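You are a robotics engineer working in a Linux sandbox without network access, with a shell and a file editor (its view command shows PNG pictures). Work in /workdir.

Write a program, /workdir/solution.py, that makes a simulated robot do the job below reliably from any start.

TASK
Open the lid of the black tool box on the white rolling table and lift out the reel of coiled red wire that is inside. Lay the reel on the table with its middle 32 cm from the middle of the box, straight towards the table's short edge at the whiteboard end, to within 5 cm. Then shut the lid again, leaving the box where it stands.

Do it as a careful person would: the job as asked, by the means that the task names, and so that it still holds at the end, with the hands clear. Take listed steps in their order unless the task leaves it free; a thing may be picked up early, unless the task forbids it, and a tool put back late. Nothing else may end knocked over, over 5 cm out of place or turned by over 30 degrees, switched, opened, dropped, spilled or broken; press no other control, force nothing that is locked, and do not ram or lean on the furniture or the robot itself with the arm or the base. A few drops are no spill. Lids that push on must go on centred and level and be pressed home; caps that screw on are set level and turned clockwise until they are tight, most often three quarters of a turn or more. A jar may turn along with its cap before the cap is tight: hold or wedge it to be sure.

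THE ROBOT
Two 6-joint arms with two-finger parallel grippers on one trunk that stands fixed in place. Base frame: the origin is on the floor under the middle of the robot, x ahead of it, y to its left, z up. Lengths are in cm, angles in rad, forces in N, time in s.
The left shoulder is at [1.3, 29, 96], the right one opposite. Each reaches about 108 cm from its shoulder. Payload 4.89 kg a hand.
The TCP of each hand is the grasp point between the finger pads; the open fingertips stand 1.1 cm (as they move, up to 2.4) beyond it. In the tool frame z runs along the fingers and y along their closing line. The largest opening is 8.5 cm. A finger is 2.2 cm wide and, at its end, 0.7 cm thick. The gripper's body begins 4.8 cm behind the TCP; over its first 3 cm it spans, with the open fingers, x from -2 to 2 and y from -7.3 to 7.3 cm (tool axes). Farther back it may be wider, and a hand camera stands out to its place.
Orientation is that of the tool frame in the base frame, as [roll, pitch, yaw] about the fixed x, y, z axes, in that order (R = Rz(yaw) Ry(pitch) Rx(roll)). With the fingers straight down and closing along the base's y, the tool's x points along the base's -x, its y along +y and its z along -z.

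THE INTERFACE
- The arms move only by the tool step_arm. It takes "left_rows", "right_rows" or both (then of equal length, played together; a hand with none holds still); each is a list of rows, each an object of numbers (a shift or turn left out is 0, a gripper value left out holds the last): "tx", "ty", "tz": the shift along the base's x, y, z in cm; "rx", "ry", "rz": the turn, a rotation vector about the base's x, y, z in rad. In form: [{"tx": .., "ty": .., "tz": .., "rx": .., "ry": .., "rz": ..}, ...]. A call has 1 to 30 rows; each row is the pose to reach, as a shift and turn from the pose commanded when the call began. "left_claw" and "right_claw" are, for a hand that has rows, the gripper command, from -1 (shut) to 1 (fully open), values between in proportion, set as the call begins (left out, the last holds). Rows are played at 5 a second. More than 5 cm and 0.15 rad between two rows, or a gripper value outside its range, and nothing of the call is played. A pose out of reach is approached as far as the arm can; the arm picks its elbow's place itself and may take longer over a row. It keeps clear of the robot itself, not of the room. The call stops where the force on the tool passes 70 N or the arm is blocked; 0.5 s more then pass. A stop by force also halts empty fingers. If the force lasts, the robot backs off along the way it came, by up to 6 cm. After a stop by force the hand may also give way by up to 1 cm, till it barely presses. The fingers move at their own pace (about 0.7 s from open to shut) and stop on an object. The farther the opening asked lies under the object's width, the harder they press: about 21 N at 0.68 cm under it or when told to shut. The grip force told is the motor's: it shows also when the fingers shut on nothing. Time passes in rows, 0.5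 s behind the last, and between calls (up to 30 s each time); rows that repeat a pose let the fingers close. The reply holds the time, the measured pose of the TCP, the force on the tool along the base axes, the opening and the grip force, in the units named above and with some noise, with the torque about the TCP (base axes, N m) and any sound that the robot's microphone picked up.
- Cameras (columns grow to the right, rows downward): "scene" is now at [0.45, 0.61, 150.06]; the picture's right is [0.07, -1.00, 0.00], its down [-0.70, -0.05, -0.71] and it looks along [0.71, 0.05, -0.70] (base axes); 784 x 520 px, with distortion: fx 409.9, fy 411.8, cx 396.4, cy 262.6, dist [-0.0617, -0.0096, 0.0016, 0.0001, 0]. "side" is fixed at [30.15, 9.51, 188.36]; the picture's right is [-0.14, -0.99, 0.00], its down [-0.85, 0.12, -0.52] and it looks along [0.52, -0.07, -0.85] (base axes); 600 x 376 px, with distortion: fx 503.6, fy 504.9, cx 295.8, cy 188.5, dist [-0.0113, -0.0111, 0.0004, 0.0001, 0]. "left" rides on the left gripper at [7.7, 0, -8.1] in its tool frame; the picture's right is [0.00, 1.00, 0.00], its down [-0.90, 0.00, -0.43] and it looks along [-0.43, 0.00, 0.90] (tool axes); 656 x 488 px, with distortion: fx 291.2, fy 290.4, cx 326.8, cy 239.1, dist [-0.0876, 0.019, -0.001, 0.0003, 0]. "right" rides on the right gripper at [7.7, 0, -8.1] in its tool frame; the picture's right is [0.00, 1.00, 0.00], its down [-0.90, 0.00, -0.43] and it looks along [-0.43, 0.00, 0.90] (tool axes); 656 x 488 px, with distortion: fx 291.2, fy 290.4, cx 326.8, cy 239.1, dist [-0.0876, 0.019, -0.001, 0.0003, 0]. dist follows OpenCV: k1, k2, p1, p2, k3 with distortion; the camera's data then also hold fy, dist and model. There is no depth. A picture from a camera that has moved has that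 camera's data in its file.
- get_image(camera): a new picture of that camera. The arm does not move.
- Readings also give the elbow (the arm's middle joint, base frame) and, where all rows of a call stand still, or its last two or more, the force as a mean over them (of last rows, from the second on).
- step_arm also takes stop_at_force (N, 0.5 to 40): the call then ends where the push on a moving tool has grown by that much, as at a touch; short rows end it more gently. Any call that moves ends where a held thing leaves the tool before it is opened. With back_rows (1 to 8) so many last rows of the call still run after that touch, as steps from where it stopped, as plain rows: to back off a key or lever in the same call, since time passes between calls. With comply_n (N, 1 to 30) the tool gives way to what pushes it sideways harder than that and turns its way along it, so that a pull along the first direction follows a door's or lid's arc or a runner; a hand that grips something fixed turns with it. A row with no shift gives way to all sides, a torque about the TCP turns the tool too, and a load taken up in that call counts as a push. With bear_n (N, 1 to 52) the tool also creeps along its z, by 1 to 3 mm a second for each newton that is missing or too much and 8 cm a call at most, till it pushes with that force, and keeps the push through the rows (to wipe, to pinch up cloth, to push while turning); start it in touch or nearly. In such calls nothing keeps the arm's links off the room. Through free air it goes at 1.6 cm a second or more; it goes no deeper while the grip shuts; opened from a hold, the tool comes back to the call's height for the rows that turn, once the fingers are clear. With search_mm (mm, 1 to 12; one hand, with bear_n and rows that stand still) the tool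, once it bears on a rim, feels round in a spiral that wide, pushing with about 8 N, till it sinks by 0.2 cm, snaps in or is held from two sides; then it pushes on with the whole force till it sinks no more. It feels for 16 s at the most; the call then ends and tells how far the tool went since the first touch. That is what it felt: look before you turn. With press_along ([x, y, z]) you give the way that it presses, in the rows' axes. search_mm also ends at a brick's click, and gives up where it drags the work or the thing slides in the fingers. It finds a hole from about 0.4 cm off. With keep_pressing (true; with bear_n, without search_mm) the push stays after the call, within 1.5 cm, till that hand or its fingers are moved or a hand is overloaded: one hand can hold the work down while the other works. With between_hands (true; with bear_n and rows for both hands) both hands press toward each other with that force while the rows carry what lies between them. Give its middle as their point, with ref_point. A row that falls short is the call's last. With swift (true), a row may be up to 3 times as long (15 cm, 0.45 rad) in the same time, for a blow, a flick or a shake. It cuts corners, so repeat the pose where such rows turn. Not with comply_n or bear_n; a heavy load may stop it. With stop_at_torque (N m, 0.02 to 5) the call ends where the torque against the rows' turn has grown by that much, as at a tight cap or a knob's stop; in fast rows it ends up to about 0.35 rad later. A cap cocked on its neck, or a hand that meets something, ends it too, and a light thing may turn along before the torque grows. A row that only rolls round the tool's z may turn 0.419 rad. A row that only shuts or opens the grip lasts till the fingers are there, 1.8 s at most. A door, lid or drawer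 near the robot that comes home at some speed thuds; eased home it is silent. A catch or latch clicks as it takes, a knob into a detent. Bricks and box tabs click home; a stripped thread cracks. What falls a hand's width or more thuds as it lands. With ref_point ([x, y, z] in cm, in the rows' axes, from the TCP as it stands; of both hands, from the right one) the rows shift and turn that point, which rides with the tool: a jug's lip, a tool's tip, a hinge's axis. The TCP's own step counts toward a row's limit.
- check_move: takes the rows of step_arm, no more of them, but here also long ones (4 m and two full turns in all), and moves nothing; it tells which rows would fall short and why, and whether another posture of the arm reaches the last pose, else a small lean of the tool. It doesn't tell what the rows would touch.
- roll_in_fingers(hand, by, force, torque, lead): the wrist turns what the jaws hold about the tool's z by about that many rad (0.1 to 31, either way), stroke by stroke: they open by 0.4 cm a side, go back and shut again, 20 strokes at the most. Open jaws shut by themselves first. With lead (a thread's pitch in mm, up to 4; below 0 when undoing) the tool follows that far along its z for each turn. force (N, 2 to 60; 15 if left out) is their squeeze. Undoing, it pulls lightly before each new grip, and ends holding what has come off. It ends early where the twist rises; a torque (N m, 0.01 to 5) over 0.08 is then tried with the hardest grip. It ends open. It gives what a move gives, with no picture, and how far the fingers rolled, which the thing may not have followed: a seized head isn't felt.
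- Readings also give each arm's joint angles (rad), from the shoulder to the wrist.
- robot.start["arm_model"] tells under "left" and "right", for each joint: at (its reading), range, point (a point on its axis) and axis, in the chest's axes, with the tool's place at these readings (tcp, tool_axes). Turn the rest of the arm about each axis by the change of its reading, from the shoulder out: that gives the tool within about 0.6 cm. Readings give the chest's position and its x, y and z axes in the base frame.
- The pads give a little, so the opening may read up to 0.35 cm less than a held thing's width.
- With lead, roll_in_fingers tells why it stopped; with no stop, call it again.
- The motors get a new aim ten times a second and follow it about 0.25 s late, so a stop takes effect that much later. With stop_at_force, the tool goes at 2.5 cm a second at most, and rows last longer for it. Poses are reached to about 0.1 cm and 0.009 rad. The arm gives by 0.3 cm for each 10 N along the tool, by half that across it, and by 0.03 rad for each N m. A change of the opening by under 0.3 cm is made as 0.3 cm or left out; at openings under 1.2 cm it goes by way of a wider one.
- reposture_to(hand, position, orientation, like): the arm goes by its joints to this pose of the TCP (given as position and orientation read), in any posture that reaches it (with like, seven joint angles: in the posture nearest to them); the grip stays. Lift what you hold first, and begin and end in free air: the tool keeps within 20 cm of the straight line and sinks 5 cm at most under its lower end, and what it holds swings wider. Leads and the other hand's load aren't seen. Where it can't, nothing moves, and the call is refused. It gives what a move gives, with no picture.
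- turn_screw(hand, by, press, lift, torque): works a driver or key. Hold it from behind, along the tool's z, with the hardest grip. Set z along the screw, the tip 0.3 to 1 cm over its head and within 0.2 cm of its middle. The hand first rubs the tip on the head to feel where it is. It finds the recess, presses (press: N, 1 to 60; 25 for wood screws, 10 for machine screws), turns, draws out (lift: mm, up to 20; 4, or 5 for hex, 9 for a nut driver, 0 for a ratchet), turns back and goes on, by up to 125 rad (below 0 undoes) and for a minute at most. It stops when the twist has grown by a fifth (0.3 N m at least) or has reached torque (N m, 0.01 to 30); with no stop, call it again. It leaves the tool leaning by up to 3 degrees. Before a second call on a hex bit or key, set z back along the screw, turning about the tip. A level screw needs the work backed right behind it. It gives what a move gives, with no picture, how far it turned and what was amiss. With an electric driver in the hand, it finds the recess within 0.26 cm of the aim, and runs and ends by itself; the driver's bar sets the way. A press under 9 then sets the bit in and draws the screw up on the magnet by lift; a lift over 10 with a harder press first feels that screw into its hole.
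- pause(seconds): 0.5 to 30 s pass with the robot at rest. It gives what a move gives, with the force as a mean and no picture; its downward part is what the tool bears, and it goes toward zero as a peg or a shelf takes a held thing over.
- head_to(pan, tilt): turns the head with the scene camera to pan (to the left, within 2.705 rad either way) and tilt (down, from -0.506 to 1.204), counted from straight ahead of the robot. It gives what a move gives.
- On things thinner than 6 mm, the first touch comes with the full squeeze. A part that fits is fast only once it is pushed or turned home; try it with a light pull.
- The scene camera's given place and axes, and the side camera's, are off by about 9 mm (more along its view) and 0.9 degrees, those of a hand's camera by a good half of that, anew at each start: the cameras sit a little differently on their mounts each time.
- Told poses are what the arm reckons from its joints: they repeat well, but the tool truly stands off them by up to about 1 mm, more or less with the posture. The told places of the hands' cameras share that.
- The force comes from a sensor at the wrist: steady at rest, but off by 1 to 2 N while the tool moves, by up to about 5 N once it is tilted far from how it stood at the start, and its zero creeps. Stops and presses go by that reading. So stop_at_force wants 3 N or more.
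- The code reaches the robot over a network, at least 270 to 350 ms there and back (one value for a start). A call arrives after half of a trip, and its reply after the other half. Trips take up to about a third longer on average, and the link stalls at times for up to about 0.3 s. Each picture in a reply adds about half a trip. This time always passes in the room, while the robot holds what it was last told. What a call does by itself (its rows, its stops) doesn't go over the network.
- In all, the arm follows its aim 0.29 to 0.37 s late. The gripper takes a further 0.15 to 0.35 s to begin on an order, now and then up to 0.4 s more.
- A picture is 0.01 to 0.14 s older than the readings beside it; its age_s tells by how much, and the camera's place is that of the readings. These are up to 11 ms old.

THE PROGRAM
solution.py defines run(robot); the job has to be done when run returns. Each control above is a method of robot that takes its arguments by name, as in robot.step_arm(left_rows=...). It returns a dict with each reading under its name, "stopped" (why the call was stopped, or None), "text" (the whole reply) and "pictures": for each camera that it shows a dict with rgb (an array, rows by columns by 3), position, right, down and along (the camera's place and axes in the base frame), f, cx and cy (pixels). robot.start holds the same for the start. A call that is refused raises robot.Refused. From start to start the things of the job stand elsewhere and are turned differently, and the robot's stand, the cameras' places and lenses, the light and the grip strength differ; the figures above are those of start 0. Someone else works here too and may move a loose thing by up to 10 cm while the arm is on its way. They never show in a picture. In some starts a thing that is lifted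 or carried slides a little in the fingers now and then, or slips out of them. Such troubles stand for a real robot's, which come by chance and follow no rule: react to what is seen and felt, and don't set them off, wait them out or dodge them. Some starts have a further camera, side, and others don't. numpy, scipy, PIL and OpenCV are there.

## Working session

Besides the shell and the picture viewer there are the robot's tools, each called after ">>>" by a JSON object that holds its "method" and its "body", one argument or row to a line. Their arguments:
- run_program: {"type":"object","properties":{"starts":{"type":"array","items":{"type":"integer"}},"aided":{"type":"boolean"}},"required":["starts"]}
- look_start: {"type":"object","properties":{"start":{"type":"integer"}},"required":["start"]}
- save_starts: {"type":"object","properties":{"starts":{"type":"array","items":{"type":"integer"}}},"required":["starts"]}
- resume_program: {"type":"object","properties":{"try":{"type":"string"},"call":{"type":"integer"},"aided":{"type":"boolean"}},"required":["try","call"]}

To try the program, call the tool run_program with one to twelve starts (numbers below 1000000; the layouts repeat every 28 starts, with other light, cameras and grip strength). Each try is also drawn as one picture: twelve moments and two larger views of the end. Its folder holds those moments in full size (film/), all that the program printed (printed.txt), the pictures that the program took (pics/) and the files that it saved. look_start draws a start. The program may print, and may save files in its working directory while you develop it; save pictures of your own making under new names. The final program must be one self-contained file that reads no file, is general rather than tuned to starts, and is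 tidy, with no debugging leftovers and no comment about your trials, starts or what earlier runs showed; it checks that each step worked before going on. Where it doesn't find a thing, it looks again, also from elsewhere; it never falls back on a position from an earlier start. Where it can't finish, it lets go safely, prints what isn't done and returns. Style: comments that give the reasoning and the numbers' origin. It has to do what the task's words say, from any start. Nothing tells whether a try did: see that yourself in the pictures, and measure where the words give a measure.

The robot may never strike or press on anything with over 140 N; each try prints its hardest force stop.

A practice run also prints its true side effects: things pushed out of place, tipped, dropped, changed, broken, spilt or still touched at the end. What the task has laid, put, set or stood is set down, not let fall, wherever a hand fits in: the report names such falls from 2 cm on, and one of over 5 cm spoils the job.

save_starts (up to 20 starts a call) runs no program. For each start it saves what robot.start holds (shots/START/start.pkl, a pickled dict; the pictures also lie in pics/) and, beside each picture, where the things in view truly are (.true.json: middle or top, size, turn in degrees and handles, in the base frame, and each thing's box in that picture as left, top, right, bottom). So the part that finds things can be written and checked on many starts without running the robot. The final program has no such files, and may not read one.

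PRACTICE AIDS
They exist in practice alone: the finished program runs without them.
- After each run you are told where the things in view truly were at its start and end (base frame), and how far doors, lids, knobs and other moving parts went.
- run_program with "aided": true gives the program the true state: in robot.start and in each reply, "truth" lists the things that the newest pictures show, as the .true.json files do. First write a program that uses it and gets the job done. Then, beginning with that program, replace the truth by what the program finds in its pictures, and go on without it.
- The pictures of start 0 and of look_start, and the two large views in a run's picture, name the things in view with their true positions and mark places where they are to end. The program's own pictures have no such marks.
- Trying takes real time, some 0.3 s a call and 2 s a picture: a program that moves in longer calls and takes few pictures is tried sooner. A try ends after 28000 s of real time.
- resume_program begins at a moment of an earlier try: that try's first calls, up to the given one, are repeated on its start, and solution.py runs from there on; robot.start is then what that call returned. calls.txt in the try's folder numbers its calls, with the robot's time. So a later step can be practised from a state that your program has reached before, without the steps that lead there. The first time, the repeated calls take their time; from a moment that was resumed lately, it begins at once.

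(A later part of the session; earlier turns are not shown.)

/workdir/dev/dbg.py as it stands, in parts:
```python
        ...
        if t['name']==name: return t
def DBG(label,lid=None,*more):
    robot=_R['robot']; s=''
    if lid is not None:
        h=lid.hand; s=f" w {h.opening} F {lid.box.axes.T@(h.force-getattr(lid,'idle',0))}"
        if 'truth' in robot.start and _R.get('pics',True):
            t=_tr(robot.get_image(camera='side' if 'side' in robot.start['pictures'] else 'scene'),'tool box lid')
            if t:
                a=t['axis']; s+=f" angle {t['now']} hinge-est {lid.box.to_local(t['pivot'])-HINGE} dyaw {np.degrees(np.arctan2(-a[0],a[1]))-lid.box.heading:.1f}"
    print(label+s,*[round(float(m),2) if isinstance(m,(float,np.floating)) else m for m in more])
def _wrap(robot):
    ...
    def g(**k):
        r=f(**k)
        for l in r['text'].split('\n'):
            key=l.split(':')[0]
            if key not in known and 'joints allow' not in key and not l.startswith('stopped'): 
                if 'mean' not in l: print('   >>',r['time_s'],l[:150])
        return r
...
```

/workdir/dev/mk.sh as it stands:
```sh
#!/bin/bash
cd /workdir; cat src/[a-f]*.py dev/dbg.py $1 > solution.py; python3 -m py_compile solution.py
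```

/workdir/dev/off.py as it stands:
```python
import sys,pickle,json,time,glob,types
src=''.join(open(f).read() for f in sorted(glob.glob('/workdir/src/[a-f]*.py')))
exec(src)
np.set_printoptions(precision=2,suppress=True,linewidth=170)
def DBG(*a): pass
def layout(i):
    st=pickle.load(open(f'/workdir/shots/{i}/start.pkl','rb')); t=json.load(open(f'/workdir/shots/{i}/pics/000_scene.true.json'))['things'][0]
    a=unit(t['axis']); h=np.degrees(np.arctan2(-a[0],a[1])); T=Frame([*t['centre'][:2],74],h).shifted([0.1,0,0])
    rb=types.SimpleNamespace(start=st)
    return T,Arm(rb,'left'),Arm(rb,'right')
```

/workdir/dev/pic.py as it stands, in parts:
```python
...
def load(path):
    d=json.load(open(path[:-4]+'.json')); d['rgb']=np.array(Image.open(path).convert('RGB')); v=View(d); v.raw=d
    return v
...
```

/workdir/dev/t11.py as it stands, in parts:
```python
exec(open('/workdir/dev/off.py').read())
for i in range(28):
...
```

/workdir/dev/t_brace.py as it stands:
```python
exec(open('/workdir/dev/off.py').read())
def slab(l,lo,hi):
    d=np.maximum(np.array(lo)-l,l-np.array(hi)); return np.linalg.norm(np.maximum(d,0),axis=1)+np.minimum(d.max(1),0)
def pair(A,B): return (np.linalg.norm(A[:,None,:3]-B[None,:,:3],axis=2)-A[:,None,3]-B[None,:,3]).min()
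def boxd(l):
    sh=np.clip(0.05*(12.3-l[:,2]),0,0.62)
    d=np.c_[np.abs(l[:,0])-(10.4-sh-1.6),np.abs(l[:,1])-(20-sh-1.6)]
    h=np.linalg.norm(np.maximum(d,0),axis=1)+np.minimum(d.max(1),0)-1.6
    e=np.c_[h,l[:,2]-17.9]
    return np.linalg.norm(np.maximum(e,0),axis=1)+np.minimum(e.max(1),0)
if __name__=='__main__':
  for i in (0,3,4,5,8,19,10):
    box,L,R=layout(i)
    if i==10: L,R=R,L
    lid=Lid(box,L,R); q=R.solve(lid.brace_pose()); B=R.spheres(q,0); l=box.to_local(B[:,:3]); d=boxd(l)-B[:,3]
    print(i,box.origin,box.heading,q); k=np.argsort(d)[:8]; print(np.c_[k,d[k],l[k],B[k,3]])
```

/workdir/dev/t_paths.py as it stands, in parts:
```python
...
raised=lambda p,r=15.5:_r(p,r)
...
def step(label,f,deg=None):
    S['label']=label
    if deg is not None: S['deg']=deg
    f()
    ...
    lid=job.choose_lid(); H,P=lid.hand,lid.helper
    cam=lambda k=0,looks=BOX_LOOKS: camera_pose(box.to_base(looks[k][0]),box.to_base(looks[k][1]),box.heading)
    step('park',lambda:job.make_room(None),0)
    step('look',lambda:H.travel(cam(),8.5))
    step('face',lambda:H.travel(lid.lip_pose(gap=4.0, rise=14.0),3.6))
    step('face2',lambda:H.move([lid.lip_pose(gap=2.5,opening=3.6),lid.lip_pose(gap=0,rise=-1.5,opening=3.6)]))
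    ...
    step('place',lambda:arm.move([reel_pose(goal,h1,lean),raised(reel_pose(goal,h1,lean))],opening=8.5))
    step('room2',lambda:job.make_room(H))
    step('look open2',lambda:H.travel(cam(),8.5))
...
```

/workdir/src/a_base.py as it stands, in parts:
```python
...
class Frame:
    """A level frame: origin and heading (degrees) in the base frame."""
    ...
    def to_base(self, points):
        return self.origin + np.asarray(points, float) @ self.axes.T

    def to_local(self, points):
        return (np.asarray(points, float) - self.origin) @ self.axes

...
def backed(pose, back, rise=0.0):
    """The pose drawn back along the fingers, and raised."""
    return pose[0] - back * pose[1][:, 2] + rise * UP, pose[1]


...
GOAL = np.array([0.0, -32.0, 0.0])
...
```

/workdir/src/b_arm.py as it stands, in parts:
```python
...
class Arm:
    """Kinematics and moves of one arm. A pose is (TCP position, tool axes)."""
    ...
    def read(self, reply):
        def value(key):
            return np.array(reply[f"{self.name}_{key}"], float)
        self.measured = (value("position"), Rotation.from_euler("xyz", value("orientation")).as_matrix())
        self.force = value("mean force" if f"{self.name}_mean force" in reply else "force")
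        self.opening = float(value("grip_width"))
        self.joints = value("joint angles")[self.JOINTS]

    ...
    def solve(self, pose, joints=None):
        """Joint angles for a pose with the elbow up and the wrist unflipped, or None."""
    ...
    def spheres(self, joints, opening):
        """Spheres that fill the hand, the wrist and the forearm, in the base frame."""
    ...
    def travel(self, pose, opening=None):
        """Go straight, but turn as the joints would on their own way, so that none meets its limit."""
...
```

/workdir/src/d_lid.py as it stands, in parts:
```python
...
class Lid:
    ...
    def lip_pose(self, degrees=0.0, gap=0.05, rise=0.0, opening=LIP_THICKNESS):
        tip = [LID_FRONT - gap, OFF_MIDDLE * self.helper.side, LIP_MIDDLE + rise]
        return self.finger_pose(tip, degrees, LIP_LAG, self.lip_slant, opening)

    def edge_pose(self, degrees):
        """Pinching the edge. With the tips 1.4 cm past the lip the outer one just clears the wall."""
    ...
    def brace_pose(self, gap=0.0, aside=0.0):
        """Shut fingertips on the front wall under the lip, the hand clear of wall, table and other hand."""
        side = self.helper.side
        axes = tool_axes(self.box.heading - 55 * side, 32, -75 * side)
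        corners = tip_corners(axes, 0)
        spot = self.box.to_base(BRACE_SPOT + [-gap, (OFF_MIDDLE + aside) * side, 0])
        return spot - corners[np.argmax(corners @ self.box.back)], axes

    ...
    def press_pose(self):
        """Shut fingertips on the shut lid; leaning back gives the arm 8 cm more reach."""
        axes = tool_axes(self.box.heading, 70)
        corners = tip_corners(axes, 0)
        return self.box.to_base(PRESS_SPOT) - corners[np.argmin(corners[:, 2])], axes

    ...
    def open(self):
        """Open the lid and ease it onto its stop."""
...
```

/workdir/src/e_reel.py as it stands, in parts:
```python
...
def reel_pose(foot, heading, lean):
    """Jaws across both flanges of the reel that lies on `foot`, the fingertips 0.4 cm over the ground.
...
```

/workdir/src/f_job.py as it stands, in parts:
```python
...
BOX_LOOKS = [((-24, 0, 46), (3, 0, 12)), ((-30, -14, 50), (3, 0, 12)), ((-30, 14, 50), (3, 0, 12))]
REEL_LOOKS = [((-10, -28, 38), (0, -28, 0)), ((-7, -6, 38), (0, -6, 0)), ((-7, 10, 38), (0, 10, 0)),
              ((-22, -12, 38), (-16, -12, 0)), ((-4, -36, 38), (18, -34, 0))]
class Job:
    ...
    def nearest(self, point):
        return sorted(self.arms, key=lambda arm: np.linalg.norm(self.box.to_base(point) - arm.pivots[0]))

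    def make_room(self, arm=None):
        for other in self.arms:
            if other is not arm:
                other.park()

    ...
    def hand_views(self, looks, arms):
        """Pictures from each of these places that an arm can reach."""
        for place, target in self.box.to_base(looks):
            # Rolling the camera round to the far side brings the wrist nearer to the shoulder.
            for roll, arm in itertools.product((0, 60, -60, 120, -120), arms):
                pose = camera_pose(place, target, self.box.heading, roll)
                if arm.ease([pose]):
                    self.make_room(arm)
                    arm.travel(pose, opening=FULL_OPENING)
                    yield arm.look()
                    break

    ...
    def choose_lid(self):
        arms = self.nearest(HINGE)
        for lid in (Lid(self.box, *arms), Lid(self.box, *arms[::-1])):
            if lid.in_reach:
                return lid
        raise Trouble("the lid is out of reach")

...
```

```bash
cd /workdir && sed -i 's/itertools.product((0, 60, -60, 120, -120), arms)/itertools.product((0, 60, -60), arms)/' src/f_job.py && python3 - <<'E'
p='dev/t_paths.py'; s=open(p).read()
s=s.replace("box.to_base(looks[k][1]),box.heading)","box.to_base(looks[k][1]),box.heading,0)")
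s=s.replace("""    step('face',lambda""","""    step('top',lambda:H.travel(raised(lid.press_pose(),8),0))
    step('face',lambda""")
s=s.replace("""    step('room2',""","""    Arm.look=lambda self:None
    step('reel looks',lambda:list(job.hand_views(REEL_LOOKS,job.nearest(GOAL/2))))
    step('room',lambda:job.make_room(arm))
    step('to reel2',lambda:arm.travel(raised(reel_pose(reel,h0,lean)),8.5))
    step('reel looks2',lambda:list(job.hand_views(REEL_LOOKS[:2],job.nearest(GOAL/2))))
    step('room',lambda:job.make_room(arm))
    step('to reel3',lambda:arm.travel(raised(reel_pose(goal,h1,lean)),8.5))
    step('box looks',lambda:list(job.hand_views(BOX_LOOKS,[H,P])))
    step('room',lambda:job.make_room(arm))
    step('to reel4',lambda:arm.travel(raised(reel_pose(goal,h1,lean)),8.5))
    step('room2',""")
open(p,'w').write(s)
E
(python3 dev/t_paths.py $(seq 0 13) > /tmp/a.txt 2>&1 &  python3 dev/t_paths.py $(seq 14 27) > /tmp/b.txt 2>&1; wait); cat /tmp/a.txt /tmp/b.txt
```

```text
0 [86.57  9.53] -45 left -15 left 0 60.0 60.0
     brace2 right 8 q 1.19 lim 0.75 dq 0.16 box 1.34 tab 1.71 other 1.71
     edge left 12 q 0.53 lim 0.50 dq 0.20 lid 2.97
1 [85.  32.2] 0 left -20 left 8 300.0 300.0
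     brace2 right 8 q 1.03 lim 0.68 dq 0.14 box 1.34 tab 1.71 other 2.13
     edge left 12 q 0.99 lim 0.36 dq 0.17 lid 2.97
     place left 8 q 0.62 lim 0.59 dq 0.08 box 1.72
2 [88.6 13. ] 0 left -20 right -24 240.0 240.0
     brace2 right 8 q 0.90 lim 0.85 dq 0.11 box 1.34 tab 1.71 other 2.13
     edge left 12 q 0.55 lim 0.51 dq 0.20 lid 2.96
3 [80.77  8.33] -45 left -15 left 0 60.0 60.0
     brace2 right 8 q 1.38 lim 0.83 dq 0.15 box 1.34 tab 1.71 other 1.69
     edge left 12 q 0.83 lim 0.41 dq 0.17 lid 2.97
     reel looks right 10 q 0.22 lim 0.18 dq 0.12
4 [81.27  7.83] -45 left -15 left 0 60.0 60.0
     brace2 right 8 q 1.39 lim 0.83 dq 0.15 box 1.34 tab 1.71 other 1.69
     edge left 12 q 0.83 lim 0.42 dq 0.17 lid 2.97
5 [86.67  9.53] -45 left -15 left 0 60.0 60.0
     brace2 right 8 q 1.19 lim 0.75 dq 0.16 box 1.34 tab 1.71 other 1.71
     edge left 12 q 0.53 lim 0.49 dq 0.20 lid 2.97
6 [85.  23.4] 0 left -20 left 16 300.0 330.0
     brace2 right 8 q 1.05 lim 0.79 dq 0.12 box 1.34 tab 1.71 other 2.14
     edge left 12 q 0.90 lim 0.41 dq 0.17 lid 2.98
7 [85.  28.1] 0 left -20 left -16 120.0 120.0
     brace2 right 8 q 1.12 lim 0.74 dq 0.13 box 1.34 tab 1.71 other 2.13
     edge left 12 q 0.95 lim 0.38 dq 0.17 lid 2.97
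8 [85.27 10.93] -45 left -15 left 0 60.0 60.0
     brace2 right 8 q 1.18 lim 0.75 dq 0.16 box 1.34 tab 1.71 other 1.71
     edge left 12 q 0.67 lim 0.48 dq 0.18 lid 2.97
9 [86.2 13. ] 0 left -20 right -16 240.0 240.0
     brace2 right 8 q 0.90 lim 0.83 dq 0.11 box 1.34 tab 1.71 other 2.13
     edge left 12 q 0.63 lim 0.52 dq 0.19 lid 2.98
10 [ 85.  -10.4] 0 right -20 right 0 60.0 60.0
     brace2 left 8 q 0.86 lim 0.77 dq 0.11 box 1.34 tab 1.71 clut -0.69 other 2.13
     edge right 12 q 0.65 lim 0.53 dq 0.19 lid 2.98
11 [85.   2.1] 0 left -20 right 0 60.0 60.0
     face2 left 5 q 1.61 lim 0.52 dq 0.08 tab 1.87 clut 2.44
     swing left 11 q 1.28 lim 0.56 dq 0.19 clut 2.79
     brace2 right 8 q 0.74 lim 0.68 dq 0.10 box 1.34 tab 1.71 other 2.13
     change left 10 q 1.40 lim 0.40 dq 0.21 clut 2.74
12 [85. -6.] 0 right -20 right 0 60.0 60.0
     face2 right 5 q 1.54 lim 0.46 dq 0.08 tab 2.74
     brace2 left 8 q 0.80 lim 0.72 dq 0.10 box 1.34 tab 1.71 clut 0.45 other 2.13
     edge right 12 q 0.63 lim 0.54 dq 0.19 lid 2.90
13 [85.5 13. ] 0 left -20 right -16 240.0 240.0
     brace2 right 8 q 0.90 lim 0.82 dq 0.11 box 1.34 tab 1.71 other 2.13
     edge left 12 q 0.68 lim 0.51 dq 0.19 lid 2.98
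14 [85.  -6.1] 0 right -20 right 0 60.0 60.0
     face2 right 5 q 1.54 lim 0.46 dq 0.08 tab 2.77
     brace2 left 8 q 0.80 lim 0.72 dq 0.11 box 1.34 tab 1.71 clut 0.41 other 2.13
     edge right 12 q 0.50 lim 0.47 dq 0.20 box 2.04 lid 2.04
15 [90.  33.6] 0 left -20 left 16 300.0 330.0
     brace2 right 8 q 0.77 lim 0.57 dq 0.17 box 1.34 tab 1.71 other 2.13
     edge left 12 q 0.70 lim 0.46 dq 0.19 lid 2.97
16 [84.5 13. ] 0 left -20 right -16 240.0 240.0
     brace2 right 8 q 0.90 lim 0.79 dq 0.11 box 1.34 tab 1.71 other 2.13
     edge left 12 q 0.75 lim 0.49 dq 0.18 lid 2.98
     reel looks left 12 q 0.23 lim 0.20 dq 0.38
17 [85.  25.4] 0 left -20 left -16 120.0 120.0
     brace2 right 8 q 1.08 lim 0.77 dq 0.13 box 1.34 tab 1.71 other 2.15
     edge left 12 q 0.93 lim 0.40 dq 0.17 lid 2.98
18 [81.7 18. ] 0 left -20 right -16 240.0 240.0
     brace2 right 8 q 0.99 lim 0.79 dq 0.11 box 1.34 tab 1.71 other 2.14
     edge left 12 q 0.99 lim 0.39 dq 0.16 lid 2.98
19 [85.  15.8] 0 left -20 right -16 240.0 240.0
     brace2 right 8 q 0.94 lim 0.84 dq 0.11 box 1.34 tab 1.71 other 2.13
     edge left 12 q 0.78 lim 0.47 dq 0.18 lid 2.98
     reel looks left 15 q 0.24 lim 0.21 dq 0.28
20 [82.3 18. ] 0 left -20 right -16 240.0 240.0
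     brace2 right 8 q 0.99 lim 0.81 dq 0.11 box 1.34 tab 1.71 other 2.14
     edge left 12 q 0.96 lim 0.40 dq 0.17 lid 2.98
21 [85. -1.] 0 right -20 right 0 60.0 60.0
     face2 right 5 q 1.63 lim 0.53 dq 0.08 tab 1.65
     swing right 11 q 1.26 lim 0.57 dq 0.18 tab 2.88
     brace2 left 8 q 0.73 lim 0.67 dq 0.10 box 1.34 tab 1.71 clut 2.00 other 2.13
     edge right 12 q 0.56 lim 0.52 dq 0.19 lid 2.95
22 [85.  18.4] 0 left -20 left 24 270.0 330.0
     brace2 right 8 q 0.98 lim 0.84 dq 0.12 box 1.34 tab 1.71 other 2.13
     edge left 12 q 0.83 lim 0.45 dq 0.18 lid 2.98
     place left 8 q 0.64 lim 0.61 dq 0.07 box 2.53
23 [81.6 18. ] 0 left -20 right -16 240.0 240.0
     brace2 right 8 q 0.99 lim 0.79 dq 0.11 box 1.34 tab 1.71 other 2.14
     edge left 12 q 1.00 lim 0.39 dq 0.16 lid 2.98
24 [85.   3.2] 0 left -20 right -8 270.0 270.0
     face2 left 5 q 1.59 lim 0.50 dq 0.08 tab 2.10 clut 2.74
     brace2 right 8 q 0.76 lim 0.69 dq 0.10 box 1.34 tab 1.71 other 2.13
     change left 11 q 1.41 lim 0.41 dq 0.19 clut 2.48
     edge left 12 q 0.54 lim 0.51 dq 0.20 box 2.38 lid 2.25
25 [84.7 13. ] 0 left -20 right -16 240.0 240.0
     brace2 right 8 q 0.90 lim 0.79 dq 0.11 box 1.34 tab 1.71 other 2.13
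     edge left 12 q 0.73 lim 0.49 dq 0.18 lid 2.98
26 [81.9 18. ] 0 left -20 right -16 240.0 240.0
     brace2 right 8 q 0.99 lim 0.80 dq 0.11 box 1.34 tab 1.71 other 2.14
     edge left 12 q 0.98 lim 0.39 dq 0.17 lid 2.98
27 [85.  -0.7] 0 right -20 right 0 60.0 60.0
     face2 right 5 q 1.64 lim 0.54 dq 0.08 tab 1.59
     swing right 11 q 1.25 lim 0.58 dq 0.18 tab 2.83
     brace2 left 8 q 0.72 lim 0.67 dq 0.11 box 1.34 tab 1.71 clut 2.10 other 2.13
     edge right 12 q 0.55 lim 0.51 dq 0.19 lid 2.89
```

```bash
cd /workdir && cat > dev/t12.py <<'E'
exec(open('/workdir/dev/off.py').read())
for i in (10,12,14,21,27,11,24):
    box,L,R=layout(i); job=Job(L.robot); job.box=box; lid=job.choose_lid()
    T=json.load(open(f'shots/{i}/pics/000_scene.true.json'))['things']
    if i==10: print([(t['name'],box.to_local(t['centre']).round(1) if 'centre' in t else None,t.get('size'),t.get('yaw')) for t in T])
    f=Frame(box.to_base([-15.8,31.4,0]),box.heading-107)
    out=[]
    for arm,poses,op in ((lid.helper,[lid.brace_pose(),lid.brace_pose(1,4),backed(lid.brace_pose(2,4),6,2),backed(lid.brace_pose(4,8),12,12)],0),(lid.hand,[lid.lip_pose(),lid.lip_pose(gap=2.5),lid.edge_pose(50)],3.6)):
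        for p in poses:
            S=arm.spheres(arm.solve(p),op); l=f.to_local(S[:,:3])-[0,0,2]
            out.append((np.linalg.norm(np.maximum(np.abs(l)-[9,1,2],0),axis=1)-S[:,3]).min())
    print(i,np.array(out))
E
python3 dev/t12.py
```

```text
[('tool box lid', array([-0.1,  0. , 16.7]), None, None), ('rolling table top', None, [146.0, 72.0], -90.0)]
10 [ 4.56  5.44  4.74 16.89 21.93 21.54 20.17]
12 [ 5.62  5.44  4.74 16.89 21.93 21.54 24.4 ]
14 [ 5.58  5.44  4.74 16.89 21.93 21.54 20.02]
21 [ 6.77  5.44  4.74 16.89 21.93 21.54 28.48]
27 [ 6.84  5.44  4.74 16.89 21.93 21.54 28.46]
11 [24.51 28.21 32.28 43.96  5.53  7.65  4.33]
24 [24.5  28.21 32.28 43.97  5.83  7.95  4.75]
```

```bash
cd /workdir && sed -i "s/if 'mean' not in l: print/if 'mean' not in l and 'so far' not in l: print/" dev/dbg.py && sed -i "s/^def DBG(label,lid=None,\*more):/QUIET={'before','away','changed','regrip','felt','pads','table','search','carried','gripped','popped','propped','locate','survey'}\ndef DBG(label,lid=None,*more):\n    if label in QUIET: return/" dev/dbg.py && dev/mk.sh && echo ok
```

```text
ok
```

>>> {"method": "run_program", "body": {
  "starts": [11,13,15,16,17,18,19,20,22,23,25,26],
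  "aided": true
}}

```text
start 11: the program ran to its end; ended at 310 s after 126 calls; force stops 0; side effects: none; picture: runs/040_start11/film.png
truly, at the start (base frame, cm): tool box lid middle [84.9, 2.1, 90.7], turned to -0.0 degrees (shut 0.0, open 105.0); rolling table top top [98.5, 28.1, 74.0], turned -90.0 degrees
truly, at the end (base frame, cm): tool box lid middle [84.8, 2.1, 90.7], turned to -0.0 degrees (shut 0.0, open 105.0); wire reel middle [85.2, -30.2, 75.4], turned -90.0 degrees; rolling table top top [98.5, 28.1, 74.0], turned -90.0 degrees
truly, parts that move: tool box lid turns from 0 (shut) to 105 (open) degrees: -0 at the start, -0 to 105 on the way, -0 at the end
lip w 3.6 F [ 0.04  3.4  -1.  ] angle -0.0 hinge-est [-0.04  0.33 -0.11] dyaw 1.0
catch 5.15
open w 5.04 F [ 0.26 -1.93  1.51] angle 105.0 hinge-est [ 0.07 -0.07 -0.11] dyaw 1.0
reel [-0.05 -8.4   0.58  1.74  1.11  0.01]
plan right 0 300.0 300.0
reel [ 0.1  -7.95  0.63  1.89  1.06  0.  ]
landed True [-0.03  0.04  0.02] 5.6
reel [  0.25 -31.65   0.44   1.45   0.44   0.  ]
ajar w 0.83 F [-2.27  2.16 -1.16] angle 2.5 hinge-est [-0.22  0.22 -0.11] dyaw 1.0
   >> 272.3 heard: click
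home w 0.83 F [-1.62  1.59 13.03] angle -0.0 hinge-est [-0.12  0.23 -0.11] dyaw 1.0
then w 0.0 F [-0.3   0.42  0.23] angle -0.0 hinge-est [-0.12  0.23 -0.11] dyaw 1.0 0.01
reel [  0.55 -31.65   0.51   1.53   0.52  -0.  ]
The reel lies on its place and the lid is shut.

start 13: the program ran to its end; ended at 316 s after 130 calls; force stops 0; side effects: none; picture: runs/040_start13/film.png
truly, at the start (base frame, cm): tool box lid middle [85.4, 13.0, 90.7], turned to -0.0 degrees (shut 0.0, open 105.0); rolling table top top [99.0, 39.0, 74.0], turned -90.0 degrees
truly, at the end (base frame, cm): tool box lid middle [85.5, 13.0, 90.7], turned to -0.0 degrees (shut 0.0, open 105.0); wire reel middle [85.0, -18.8, 75.4], turned -89.0 degrees; rolling table top top [99.0, 39.0, 74.0], turned -90.0 degrees
truly, parts that move: tool box lid turns from 0 (shut) to 105 (open) degrees: -0 at the start, -0 to 105 on the way, -0 at the end
lip w 3.6 F [ 0.11  1.8  -1.3 ] angle -0.0 hinge-est [-0.03 -0.15  0.02] dyaw -0.2
catch 15.81
open w 5.04 F [ 1.39 -0.02  1.07] angle 105.0 hinge-est [ 0.17 -0.15  0.02] dyaw 0.3
reel [-0.35 -8.1   0.48  1.44  1.15  0.  ]
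plan right -16 240.0 240.0
reel [ 0.1  -8.25  0.58  1.73  1.08 -0.  ]
landed True [ 0.03  0.06 -0.02] 5.56
reel [ -0.65 -31.65   0.46   1.72   0.46   0.  ]
ajar w 0.85 F [-2.98  0.9  -1.26] angle 2.6 hinge-est [-0.22 -0.05  0.02] dyaw 0.3
   >> 278.9 heard: click
home w 0.85 F [-1.7  -0.67 14.95] angle -0.0 hinge-est [-0.12 -0.05  0.02] dyaw 0.3
then w 0.0 F [-1.2   0.22 -1.05] angle -0.0 hinge-est [-0.12 -0.05  0.02] dyaw 0.3 -0.02
reel [ -0.65 -31.65   0.38   1.13   0.46   0.  ]
The reel lies on its place and the lid is shut.

start 15: the program ran to its end; ended at 320 s after 129 calls; force stops 0; side effects: none; picture: runs/040_start15/film.png
truly, at the start (base frame, cm): tool box lid middle [89.9, 33.6, 90.7], turned to -0.0 degrees (shut 0.0, open 105.0); rolling table top top [103.5, 59.4, 74.0], turned -90.0 degrees
truly, at the end (base frame, cm): tool box lid middle [89.9, 33.6, 90.7], turned to -0.0 degrees (shut 0.0, open 105.0); wire reel middle [90.7, 1.6, 75.4], turned -60.0 degrees; rolling table top top [103.5, 59.4, 74.0], turned -90.0 degrees
truly, parts that move: tool box lid turns from 0 (shut) to 105 (open) degrees: -0 at the start, -0 to 105 on the way, -0 at the end
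lip w 3.59 F [ 0.6 -0.8  0.3] angle -0.0 hinge-est [ 0.02 -0.12 -0.04] dyaw -0.0
catch 13.43
open w 5.04 F [-0.54  1.37  0.02] angle 105.0 hinge-est [ 0.02 -0.12 -0.04] dyaw -0.0
reel [-0.2  -7.95  0.49  1.48  1.13  0.  ]
plan left 16 300.0 330.0
reel [-0.05 -7.95  0.62  1.86  1.05  0.  ]
landed True [ 0.06 -0.01  0.07] 5.61
reel [  0.25 -31.5    0.33   1.16   0.33   0.  ]
ajar w 0.84 F [-1.92 -1.23  0.24] angle 2.6 hinge-est [-0.12 -0.12 -0.04] dyaw -0.0
   >> 282.2 heard: click
home w 0.84 F [-0.08  0.89 18.09] angle -0.0 hinge-est [-0.02 -0.12 -0.04] dyaw -0.0
then w 0.0 F [ 0.32  0.59 -0.71] angle -0.0 hinge-est [-0.02 -0.12 -0.04] dyaw -0.0 0.02
reel [  0.7  -31.65   0.42   1.32   0.42   0.  ]
The reel lies on its place and the lid is shut.

start 16: the program ran to its end; ended at 314 s after 126 calls; force stops 0; side effects: none; picture: runs/040_start16/film.png
truly, at the start (base frame, cm): tool box lid middle [84.4, 13.0, 90.7], turned to -0.0 degrees (shut 0.0, open 105.0); rolling table top top [98.0, 39.0, 74.0], turned -90.0 degrees
truly, at the end (base frame, cm): tool box lid middle [84.4, 13.0, 90.7], turned to -0.0 degrees (shut 0.0, open 105.0); wire reel middle [84.2, -19.1, 75.4], turned -90.0 degrees; rolling table top top [98.0, 39.0, 74.0], turned -90.0 degrees
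truly, parts that move: tool box lid turns from 0 (shut) to 105 (open) degrees: -0 at the start, -0 to 105 on the way, -0 at the end
lip w 3.59 F [-3.5  -0.81 -2.4 ] angle -0.0 hinge-est [ 0.01  0.22 -0.1 ] dyaw 0.2
catch 15.92
open w 5.04 F [ 1.54 -0.79  0.96] angle 105.0 hinge-est [ 0.11  0.22 -0.1 ] dyaw 0.2
reel [-0.2  -8.1   0.57  1.71  1.07  0.  ]
plan right -16 240.0 240.0
reel [ 0.25 -7.95  0.51  1.54  1.04 -0.  ]
landed True [-0.01  0.04 -0.01] 5.56
reel [ -0.2  -31.95   0.45   1.51   0.45   0.  ]
ajar w 0.83 F [-4.92 -0.04 -0.77] angle 2.5 hinge-est [-0.05  0.22 -0.1 ] dyaw 0.2
   >> 276.7 heard: click
home w 0.83 F [-3.01  0.25 15.82] angle -0.0 hinge-est [-0.05  0.22 -0.1 ] dyaw 0.2
then w 0.0 F [ 0.29  0.76 -0.38] angle -0.0 hinge-est [-0.05  0.22 -0.1 ] dyaw 0.2 -0.01
reel [ -0.35 -31.65   0.45   1.56   0.45   0.  ]
The reel lies on its place and the lid is shut.

start 17: the program ran to its end; ended at 314 s after 127 calls; force stops 0; side effects: none; picture: runs/040_start17/film.png
truly, at the start (base frame, cm): tool box lid middle [84.9, 25.4, 90.7], turned to -0.0 degrees (shut 0.0, open 105.0); rolling table top top [98.5, 51.4, 74.0], turned -90.0 degrees
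truly, at the end (base frame, cm): tool box lid middle [85.0, 25.4, 90.7], turned to -0.0 degrees (shut 0.0, open 105.0); wire reel middle [85.2, -6.5, 75.4], turned -90.0 degrees; rolling table top top [98.5, 51.4, 74.0], turned -90.0 degrees
truly, parts that move: tool box lid turns from 0 (shut) to 105 (open) degrees: -0 at the start, -0 to 105 on the way, -0 at the end
lip w 3.6 F [ 0.49 -0.7  -3.  ] angle -0.0 hinge-est [ 0.    0.04 -0.03] dyaw -0.5
catch 9.97
open w 5.05 F [-1.47  1.05  1.37] angle 105.0 hinge-est [ 0.1   0.04 -0.03] dyaw -0.5
reel [-0.05 -8.1   0.43  1.3   1.12  0.  ]
plan left -16 120.0 120.0
reel [ 0.25 -8.1   0.53  1.59  1.07 -0.  ]
landed True [ 0.02 -0.08 -0.  ] 5.61
reel [  0.25 -32.25   0.47   1.72   0.47   0.  ]
ajar w 0.84 F [-1.9  -1.86 -1.01] angle 2.7 hinge-est [-0.13  0.04 -0.03] dyaw 0.0
   >> 277.0 heard: click
home w 0.84 F [-1.45  0.87 17.6 ] angle -0.0 hinge-est [-0.03  0.04 -0.03] dyaw -0.5
then w 0.0 F [-0.16 -0.34  1.3 ] angle -0.0 hinge-est [-0.03  0.04 -0.03] dyaw -0.5 0.01
reel [ -0.05 -31.5    0.5    1.56   0.5    0.  ]
The reel lies on its place and the lid is shut.

start 18: the program ran to its end; ended at 298 s after 126 calls; force stops 0; side effects: none; picture: runs/040_start18/film.png
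truly, at the start (base frame, cm): tool box lid middle [81.6, 18.0, 90.7], turned to -0.0 degrees (shut 0.0, open 105.0); rolling table top top [95.2, 44.0, 74.0], turned -90.0 degrees
truly, at the end (base frame, cm): tool box lid middle [81.6, 18.1, 90.7], turned to -0.0 degrees (shut 0.0, open 105.0); wire reel middle [80.6, -14.5, 75.4], turned -90.0 degrees
truly, parts that move: tool box lid turns from 0 (shut) to 105 (open) degrees: -0 at the start, -0 to 105 on the way, -0 at the end
lip w 3.6 F [0.27 1.8  5.9 ] angle -0.0 hinge-est [-0.05  0.32 -0.07] dyaw 0.9
catch 5.1
open w 5.04 F [ 1.56 -2.42 -4.08] angle 105.0 hinge-est [ 0.16  0.13 -0.07] dyaw 0.9
reel [ 0.1  -8.1   0.49  1.48  1.16  0.  ]
plan right -16 240.0 240.0
reel [ 0.4  -7.8   0.56  1.69  1.14 -0.  ]
landed True [-0.03  0.04  0.78] 5.55
reel [ -0.65 -31.65   0.44   1.46   0.44   0.  ]
ajar w 0.84 F [-3.07 -0.12  3.48] angle 2.7 hinge-est [-0.13  0.42 -0.07] dyaw 0.9
   >> 262.8 heard: click
home w 0.84 F [-1.31 -0.65 20.96] angle -0.0 hinge-est [-0.13  0.42 -0.07] dyaw 0.9
then w 0.0 F [-0.03  0.47 -1.44] angle -0.0 hinge-est [-0.13  0.42 -0.07] dyaw 0.9 -0.01
reel [ -0.95 -31.95   0.47   1.5    0.47  -0.  ]
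The reel lies on its place and the lid is shut.

start 19: the program ran to its end; ended at 314 s after 129 calls; force stops 0; side effects: none; picture: runs/040_start19/film.png
truly, at the start (base frame, cm): tool box lid middle [84.9, 15.8, 90.7], turned to -0.0 degrees (shut 0.0, open 105.0); rolling table top top [98.5, 41.8, 74.0], turned -90.0 degrees
truly, at the end (base frame, cm): tool box lid middle [85.0, 15.8, 90.7], turned to -0.0 degrees (shut 0.0, open 105.0); wire reel middle [85.3, -16.2, 75.4], turned -90.0 degrees; rolling table top top [98.5, 41.8, 74.0], turned -90.0 degrees
truly, parts that move: tool box lid turns from 0 (shut) to 105 (open) degrees: -0 at the start, -0 to 105 on the way, -0 at the end
lip w 3.6 F [-1.4   0.08 -2.9 ] angle -0.0 hinge-est [-0.06  0.03 -0.11] dyaw 0.6
catch 15.61
open w 5.04 F [0.94 0.72 1.95] angle 105.0 hinge-est [ 0.14 -0.17 -0.11] dyaw 0.6
reel [ 0.4  -8.25  0.48  1.43  1.16  0.  ]
plan right -16 240.0 240.0
reel [ 0.55 -8.25  0.59  1.76  1.16 -0.  ]
landed True [-0.07 -0.01 -0.01] 5.55
reel [  0.55 -31.95   0.46   1.65   0.46   0.  ]
ajar w 0.84 F [-4.    0.15 -1.01] angle 2.5 hinge-est [-0.06  0.03 -0.11] dyaw 0.6
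   >> 277.6 heard: click
home w 0.84 F [-2.24 -0.   15.96] angle -0.0 hinge-est [-0.06 -0.07 -0.11] dyaw 0.6
then w 0.0 F [-0.04  0.32  0.26] angle -0.0 hinge-est [-0.06 -0.07 -0.11] dyaw 0.6 0.0
reel [  0.55 -31.5    0.51   1.57   0.51   0.  ]
The reel lies on its place and the lid is shut.

start 20: the program ran to its end; ended at 316 s after 124 calls; force stops 0; side effects: none; picture: runs/040_start20/film.png
truly, at the start (base frame, cm): tool box lid middle [82.2, 18.0, 90.7], turned to -0.0 degrees (shut 0.0, open 105.0); rolling table top top [95.8, 44.0, 74.0], turned -90.0 degrees
truly, at the end (base frame, cm): tool box lid middle [82.1, 17.9, 90.7], turned to -0.0 degrees (shut 0.0, open 105.0); wire reel middle [82.0, -13.8, 75.4], turned -89.0 degrees; rolling table top top [95.8, 44.0, 74.0], turned -90.0 degrees
truly, parts that move: tool box lid turns from 0 (shut) to 105 (open) degrees: -0 at the start, -0 to 105 on the way, -0 at the end
lip w 3.6 F [ 1.9 10.8  0.6] angle -0.0 hinge-est [ 0.02 -0.2  -0.05] dyaw -0.0
catch 3.87
open w 5.04 F [ 0.85 -4.9   1.2 ] angle 105.0 hinge-est [ 0.02 -0.3  -0.05] dyaw -0.0
reel [ 0.25 -8.1   0.51  1.53  1.16  0.01]
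plan right -16 240.0 240.0
reel [-0.05 -8.4   0.62  1.86  1.11 -0.  ]
landed True [-0.03  0.01 -0.  ] 5.56
reel [ -0.5  -31.65   0.44   1.36   0.44  -0.  ]
ajar w 0.84 F [-3.66  4.97  0.8 ] angle 2.6 hinge-est [-0.23 -0.3  -0.05] dyaw -0.0
   >> 278.7 heard: click
home w 0.84 F [-2.1   4.78 18.11] angle -0.0 hinge-est [-0.13 -0.3  -0.05] dyaw -0.0
then w 0.0 F [-1.6  -3.02  1.41] angle -0.0 hinge-est [-0.13 -0.3  -0.05] dyaw -0.0 0.0
reel [ -0.2  -31.65   0.24   0.73   0.42   0.  ]
The reel lies on its place and the lid is shut.

start 22: the program ran to its end; ended at 298 s after 125 calls; force stops 0; side effects: none; picture: runs/040_start22/film.png
truly, at the start (base frame, cm): tool box lid middle [84.9, 18.4, 90.7], turned to -0.0 degrees (shut 0.0, open 105.0); rolling table top top [98.5, 44.4, 74.0], turned -90.0 degrees
truly, at the end (base frame, cm): tool box lid middle [85.0, 18.4, 90.7], turned to -0.0 degrees (shut 0.0, open 105.0); wire reel middle [85.0, -13.9, 75.4], turned -60.0 degrees; rolling table top top [98.5, 44.4, 74.0], turned -90.0 degrees
truly, parts that move: tool box lid turns from 0 (shut) to 105 (open) degrees: -0 at the start, -0 to 105 on the way, -0 at the end
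lip w 3.6 F [-0.8  0.8  0.5] angle -0.0 hinge-est [ 0.09  0.45 -0.08] dyaw 0.2
catch 5.75
open w 5.05 F [ 0.24  0.56 -0.59] angle 105.0 hinge-est [ 0.19  0.35 -0.08] dyaw 0.2
reel [ 0.4  -8.1   0.51  1.54  1.14 -0.  ]
plan left 24 300.0 330.0
reel [ 0.1  -7.8   0.63  1.89  1.01  0.  ]
landed True [ 0.13 -0.08  0.04] 5.6
reel [ -0.5  -31.65   0.39   1.18   0.39   0.  ]
ajar w 0.84 F [-3.87 -0.63  0.57] angle 2.5 hinge-est [-0.05  0.45 -0.08] dyaw 0.2
   >> 260.7 heard: click
home w 0.84 F [-1.81 -0.39 17.4 ] angle -0.0 hinge-est [ 0.05  0.45 -0.08] dyaw 0.2
then w 0.0 F [ 0.59 -0.68  0.5 ] angle -0.0 hinge-est [ 0.05  0.45 -0.08] dyaw 0.2 -0.02
reel [ -0.2  -31.8    0.38   1.27   0.38   0.  ]
The reel lies on its place and the lid is shut.

start 23: the program ran to its end; ended at 308 s after 124 calls; force stops 0; side effects: none; picture: runs/040_start23/film.png
truly, at the start (base frame, cm): tool box lid middle [81.5, 18.0, 90.7], turned to -0.0 degrees (shut 0.0, open 105.0); rolling table top top [95.1, 44.0, 74.0], turned -90.0 degrees
truly, at the end (base frame, cm): tool box lid middle [81.3, 17.9, 90.7], turned to -0.0 degrees (shut 0.0, open 105.0); wire reel middle [81.9, -14.0, 75.4], turned -89.0 degrees; rolling table top top [95.1, 44.0, 74.0], turned -90.0 degrees
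truly, parts that move: tool box lid turns from 0 (shut) to 105 (open) degrees: -0 at the start, -0 to 105 on the way, -0 at the end
lip w 3.59 F [ 0.35 -3.21  1.5 ] angle -0.0 hinge-est [-0.06 -0.29 -0.09] dyaw -0.9
catch 5.38
open w 5.04 F [-1.57  1.92 -0.45] angle 105.0 hinge-est [-0.06 -0.19 -0.09] dyaw -0.4
reel [-0.05 -7.95  0.48  1.44  1.13  0.  ]
plan right -16 240.0 240.0
reel [-0.05 -7.95  0.6   1.8   1.18 -0.  ]
landed True [-0.05  0.05  0.29] 5.57
reel [ -0.2  -31.65   0.47   1.42   0.47  -0.  ]
ajar w 0.84 F [-1.08  0.05  1.17] angle 2.5 hinge-est [-0.2  -0.29 -0.09] dyaw -0.4
   >> 271.3 heard: click
home w 0.84 F [ 0.02 -2.06 19.39] angle -0.0 hinge-est [-0.1  -0.29 -0.09] dyaw -0.4
then w 0.0 F [ 0.75 -0.07 -0.51] angle -0.0 hinge-est [-0.1  -0.29 -0.09] dyaw -0.4 0.01
reel [ -0.05 -31.5    0.44   1.33   0.44   0.01]
The reel lies on its place and the lid is shut.

start 25: the program ran to its end; ended at 318 s after 125 calls; force stops 0; side effects: none; picture: runs/040_start25/film.png
truly, at the start (base frame, cm): tool box lid middle [84.6, 13.0, 90.7], turned to -0.0 degrees (shut 0.0, open 105.0); rolling table top top [98.2, 39.0, 74.0], turned -90.0 degrees
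truly, at the end (base frame, cm): tool box lid middle [84.7, 13.0, 90.7], turned to -0.0 degrees (shut 0.0, open 105.0); wire reel middle [84.9, -18.7, 75.4], turned -90.0 degrees; rolling table top top [98.2, 39.0, 74.0], turned -90.0 degrees
truly, parts that move: tool box lid turns from 0 (shut) to 105 (open) degrees: -0 at the start, -0 to 105 on the way, -0 at the end
lip w 3.59 F [ 1.4 -1.6  3.3] angle -0.0 hinge-est [-0.03 -0.13 -0.03] dyaw 0.0
catch 6.11
open w 5.03 F [-1.03 -0.19 -0.07] angle 105.0 hinge-est [ 0.17 -0.13 -0.03] dyaw 0.0
reel [-0.35 -8.1   0.51  1.54  1.14  0.  ]
plan right -16 240.0 240.0
reel [ 0.25 -8.4   0.58  1.73  1.01 -0.  ]
landed True [-0.03  0.05 -0.04] 5.58
reel [  0.1  -31.8    0.46   1.49   0.46   0.01]
ajar w 0.86 F [-3.21 -1.25  0.98] angle 2.6 hinge-est [-0.17 -0.03 -0.03] dyaw 0.0
   >> 279.9 heard: click
home w 0.86 F [-0.89 -1.51 17.42] angle -0.0 hinge-est [-0.07 -0.03 -0.03] dyaw 0.0
then w 0.0 F [-0.49  0.79 -1.68] angle -0.0 hinge-est [-0.07 -0.03 -0.03] dyaw 0.0 0.01
reel [ -0.05 -31.35   0.47   1.45   0.47   0.  ]
The reel lies on its place and the lid is shut.

start 26: the program ran to its end; ended at 317 s after 128 calls; force stops 0; side effects: none; picture: runs/040_start26/film.png
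truly, at the start (base frame, cm): tool box lid middle [81.8, 18.0, 90.7], turned to -0.0 degrees (shut 0.0, open 105.0); rolling table top top [95.4, 44.0, 74.0], turned -90.0 degrees
truly, at the end (base frame, cm): tool box lid middle [81.9, 18.0, 90.7], turned to -0.0 degrees (shut 0.0, open 105.0); wire reel middle [81.8, -14.0, 75.4], turned -90.0 degrees; rolling table top top [95.4, 44.0, 74.0], turned -90.0 degrees
truly, parts that move: tool box lid turns from 0 (shut) to 105 (open) degrees: -0 at the start, -0 to 105 on the way, -0 at the end
lip w 3.61 F [-5.11 -2.38  0.4 ] angle -0.0 hinge-est [ 0.01  0.   -0.01] dyaw -0.2
catch 13.35
open w 5.05 F [ 3.6   0.83 -0.79] angle 105.0 hinge-est [ 0.11  0.   -0.01] dyaw -0.2
reel [ 0.1  -7.95  0.55  1.64  1.14  0.  ]
plan right -16 240.0 240.0
reel [ 0.1  -7.95  0.56  1.69  1.11 -0.  ]
landed True [ 0.04 -0.02 -0.08] 5.59
reel [ -0.2  -31.95   0.47   1.43   0.47  -0.  ]
ajar w 0.84 F [-5.25 -1.36  0.69] angle 2.6 hinge-est [-0.04  0.   -0.01] dyaw -0.2
   >> 279.6 heard: click
home w 0.84 F [-4.16 -1.74 18.92] angle -0.0 hinge-est [ 0.06  0.   -0.01] dyaw -0.2
then w 0.0 F [ 1.55  0.65 -1.28] angle -0.0 hinge-est [ 0.06  0.   -0.01] dyaw -0.2 0.02
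reel [ -0.35 -31.5    0.47   1.41   0.49   0.01]
The reel lies on its place and the lid is shut.
```

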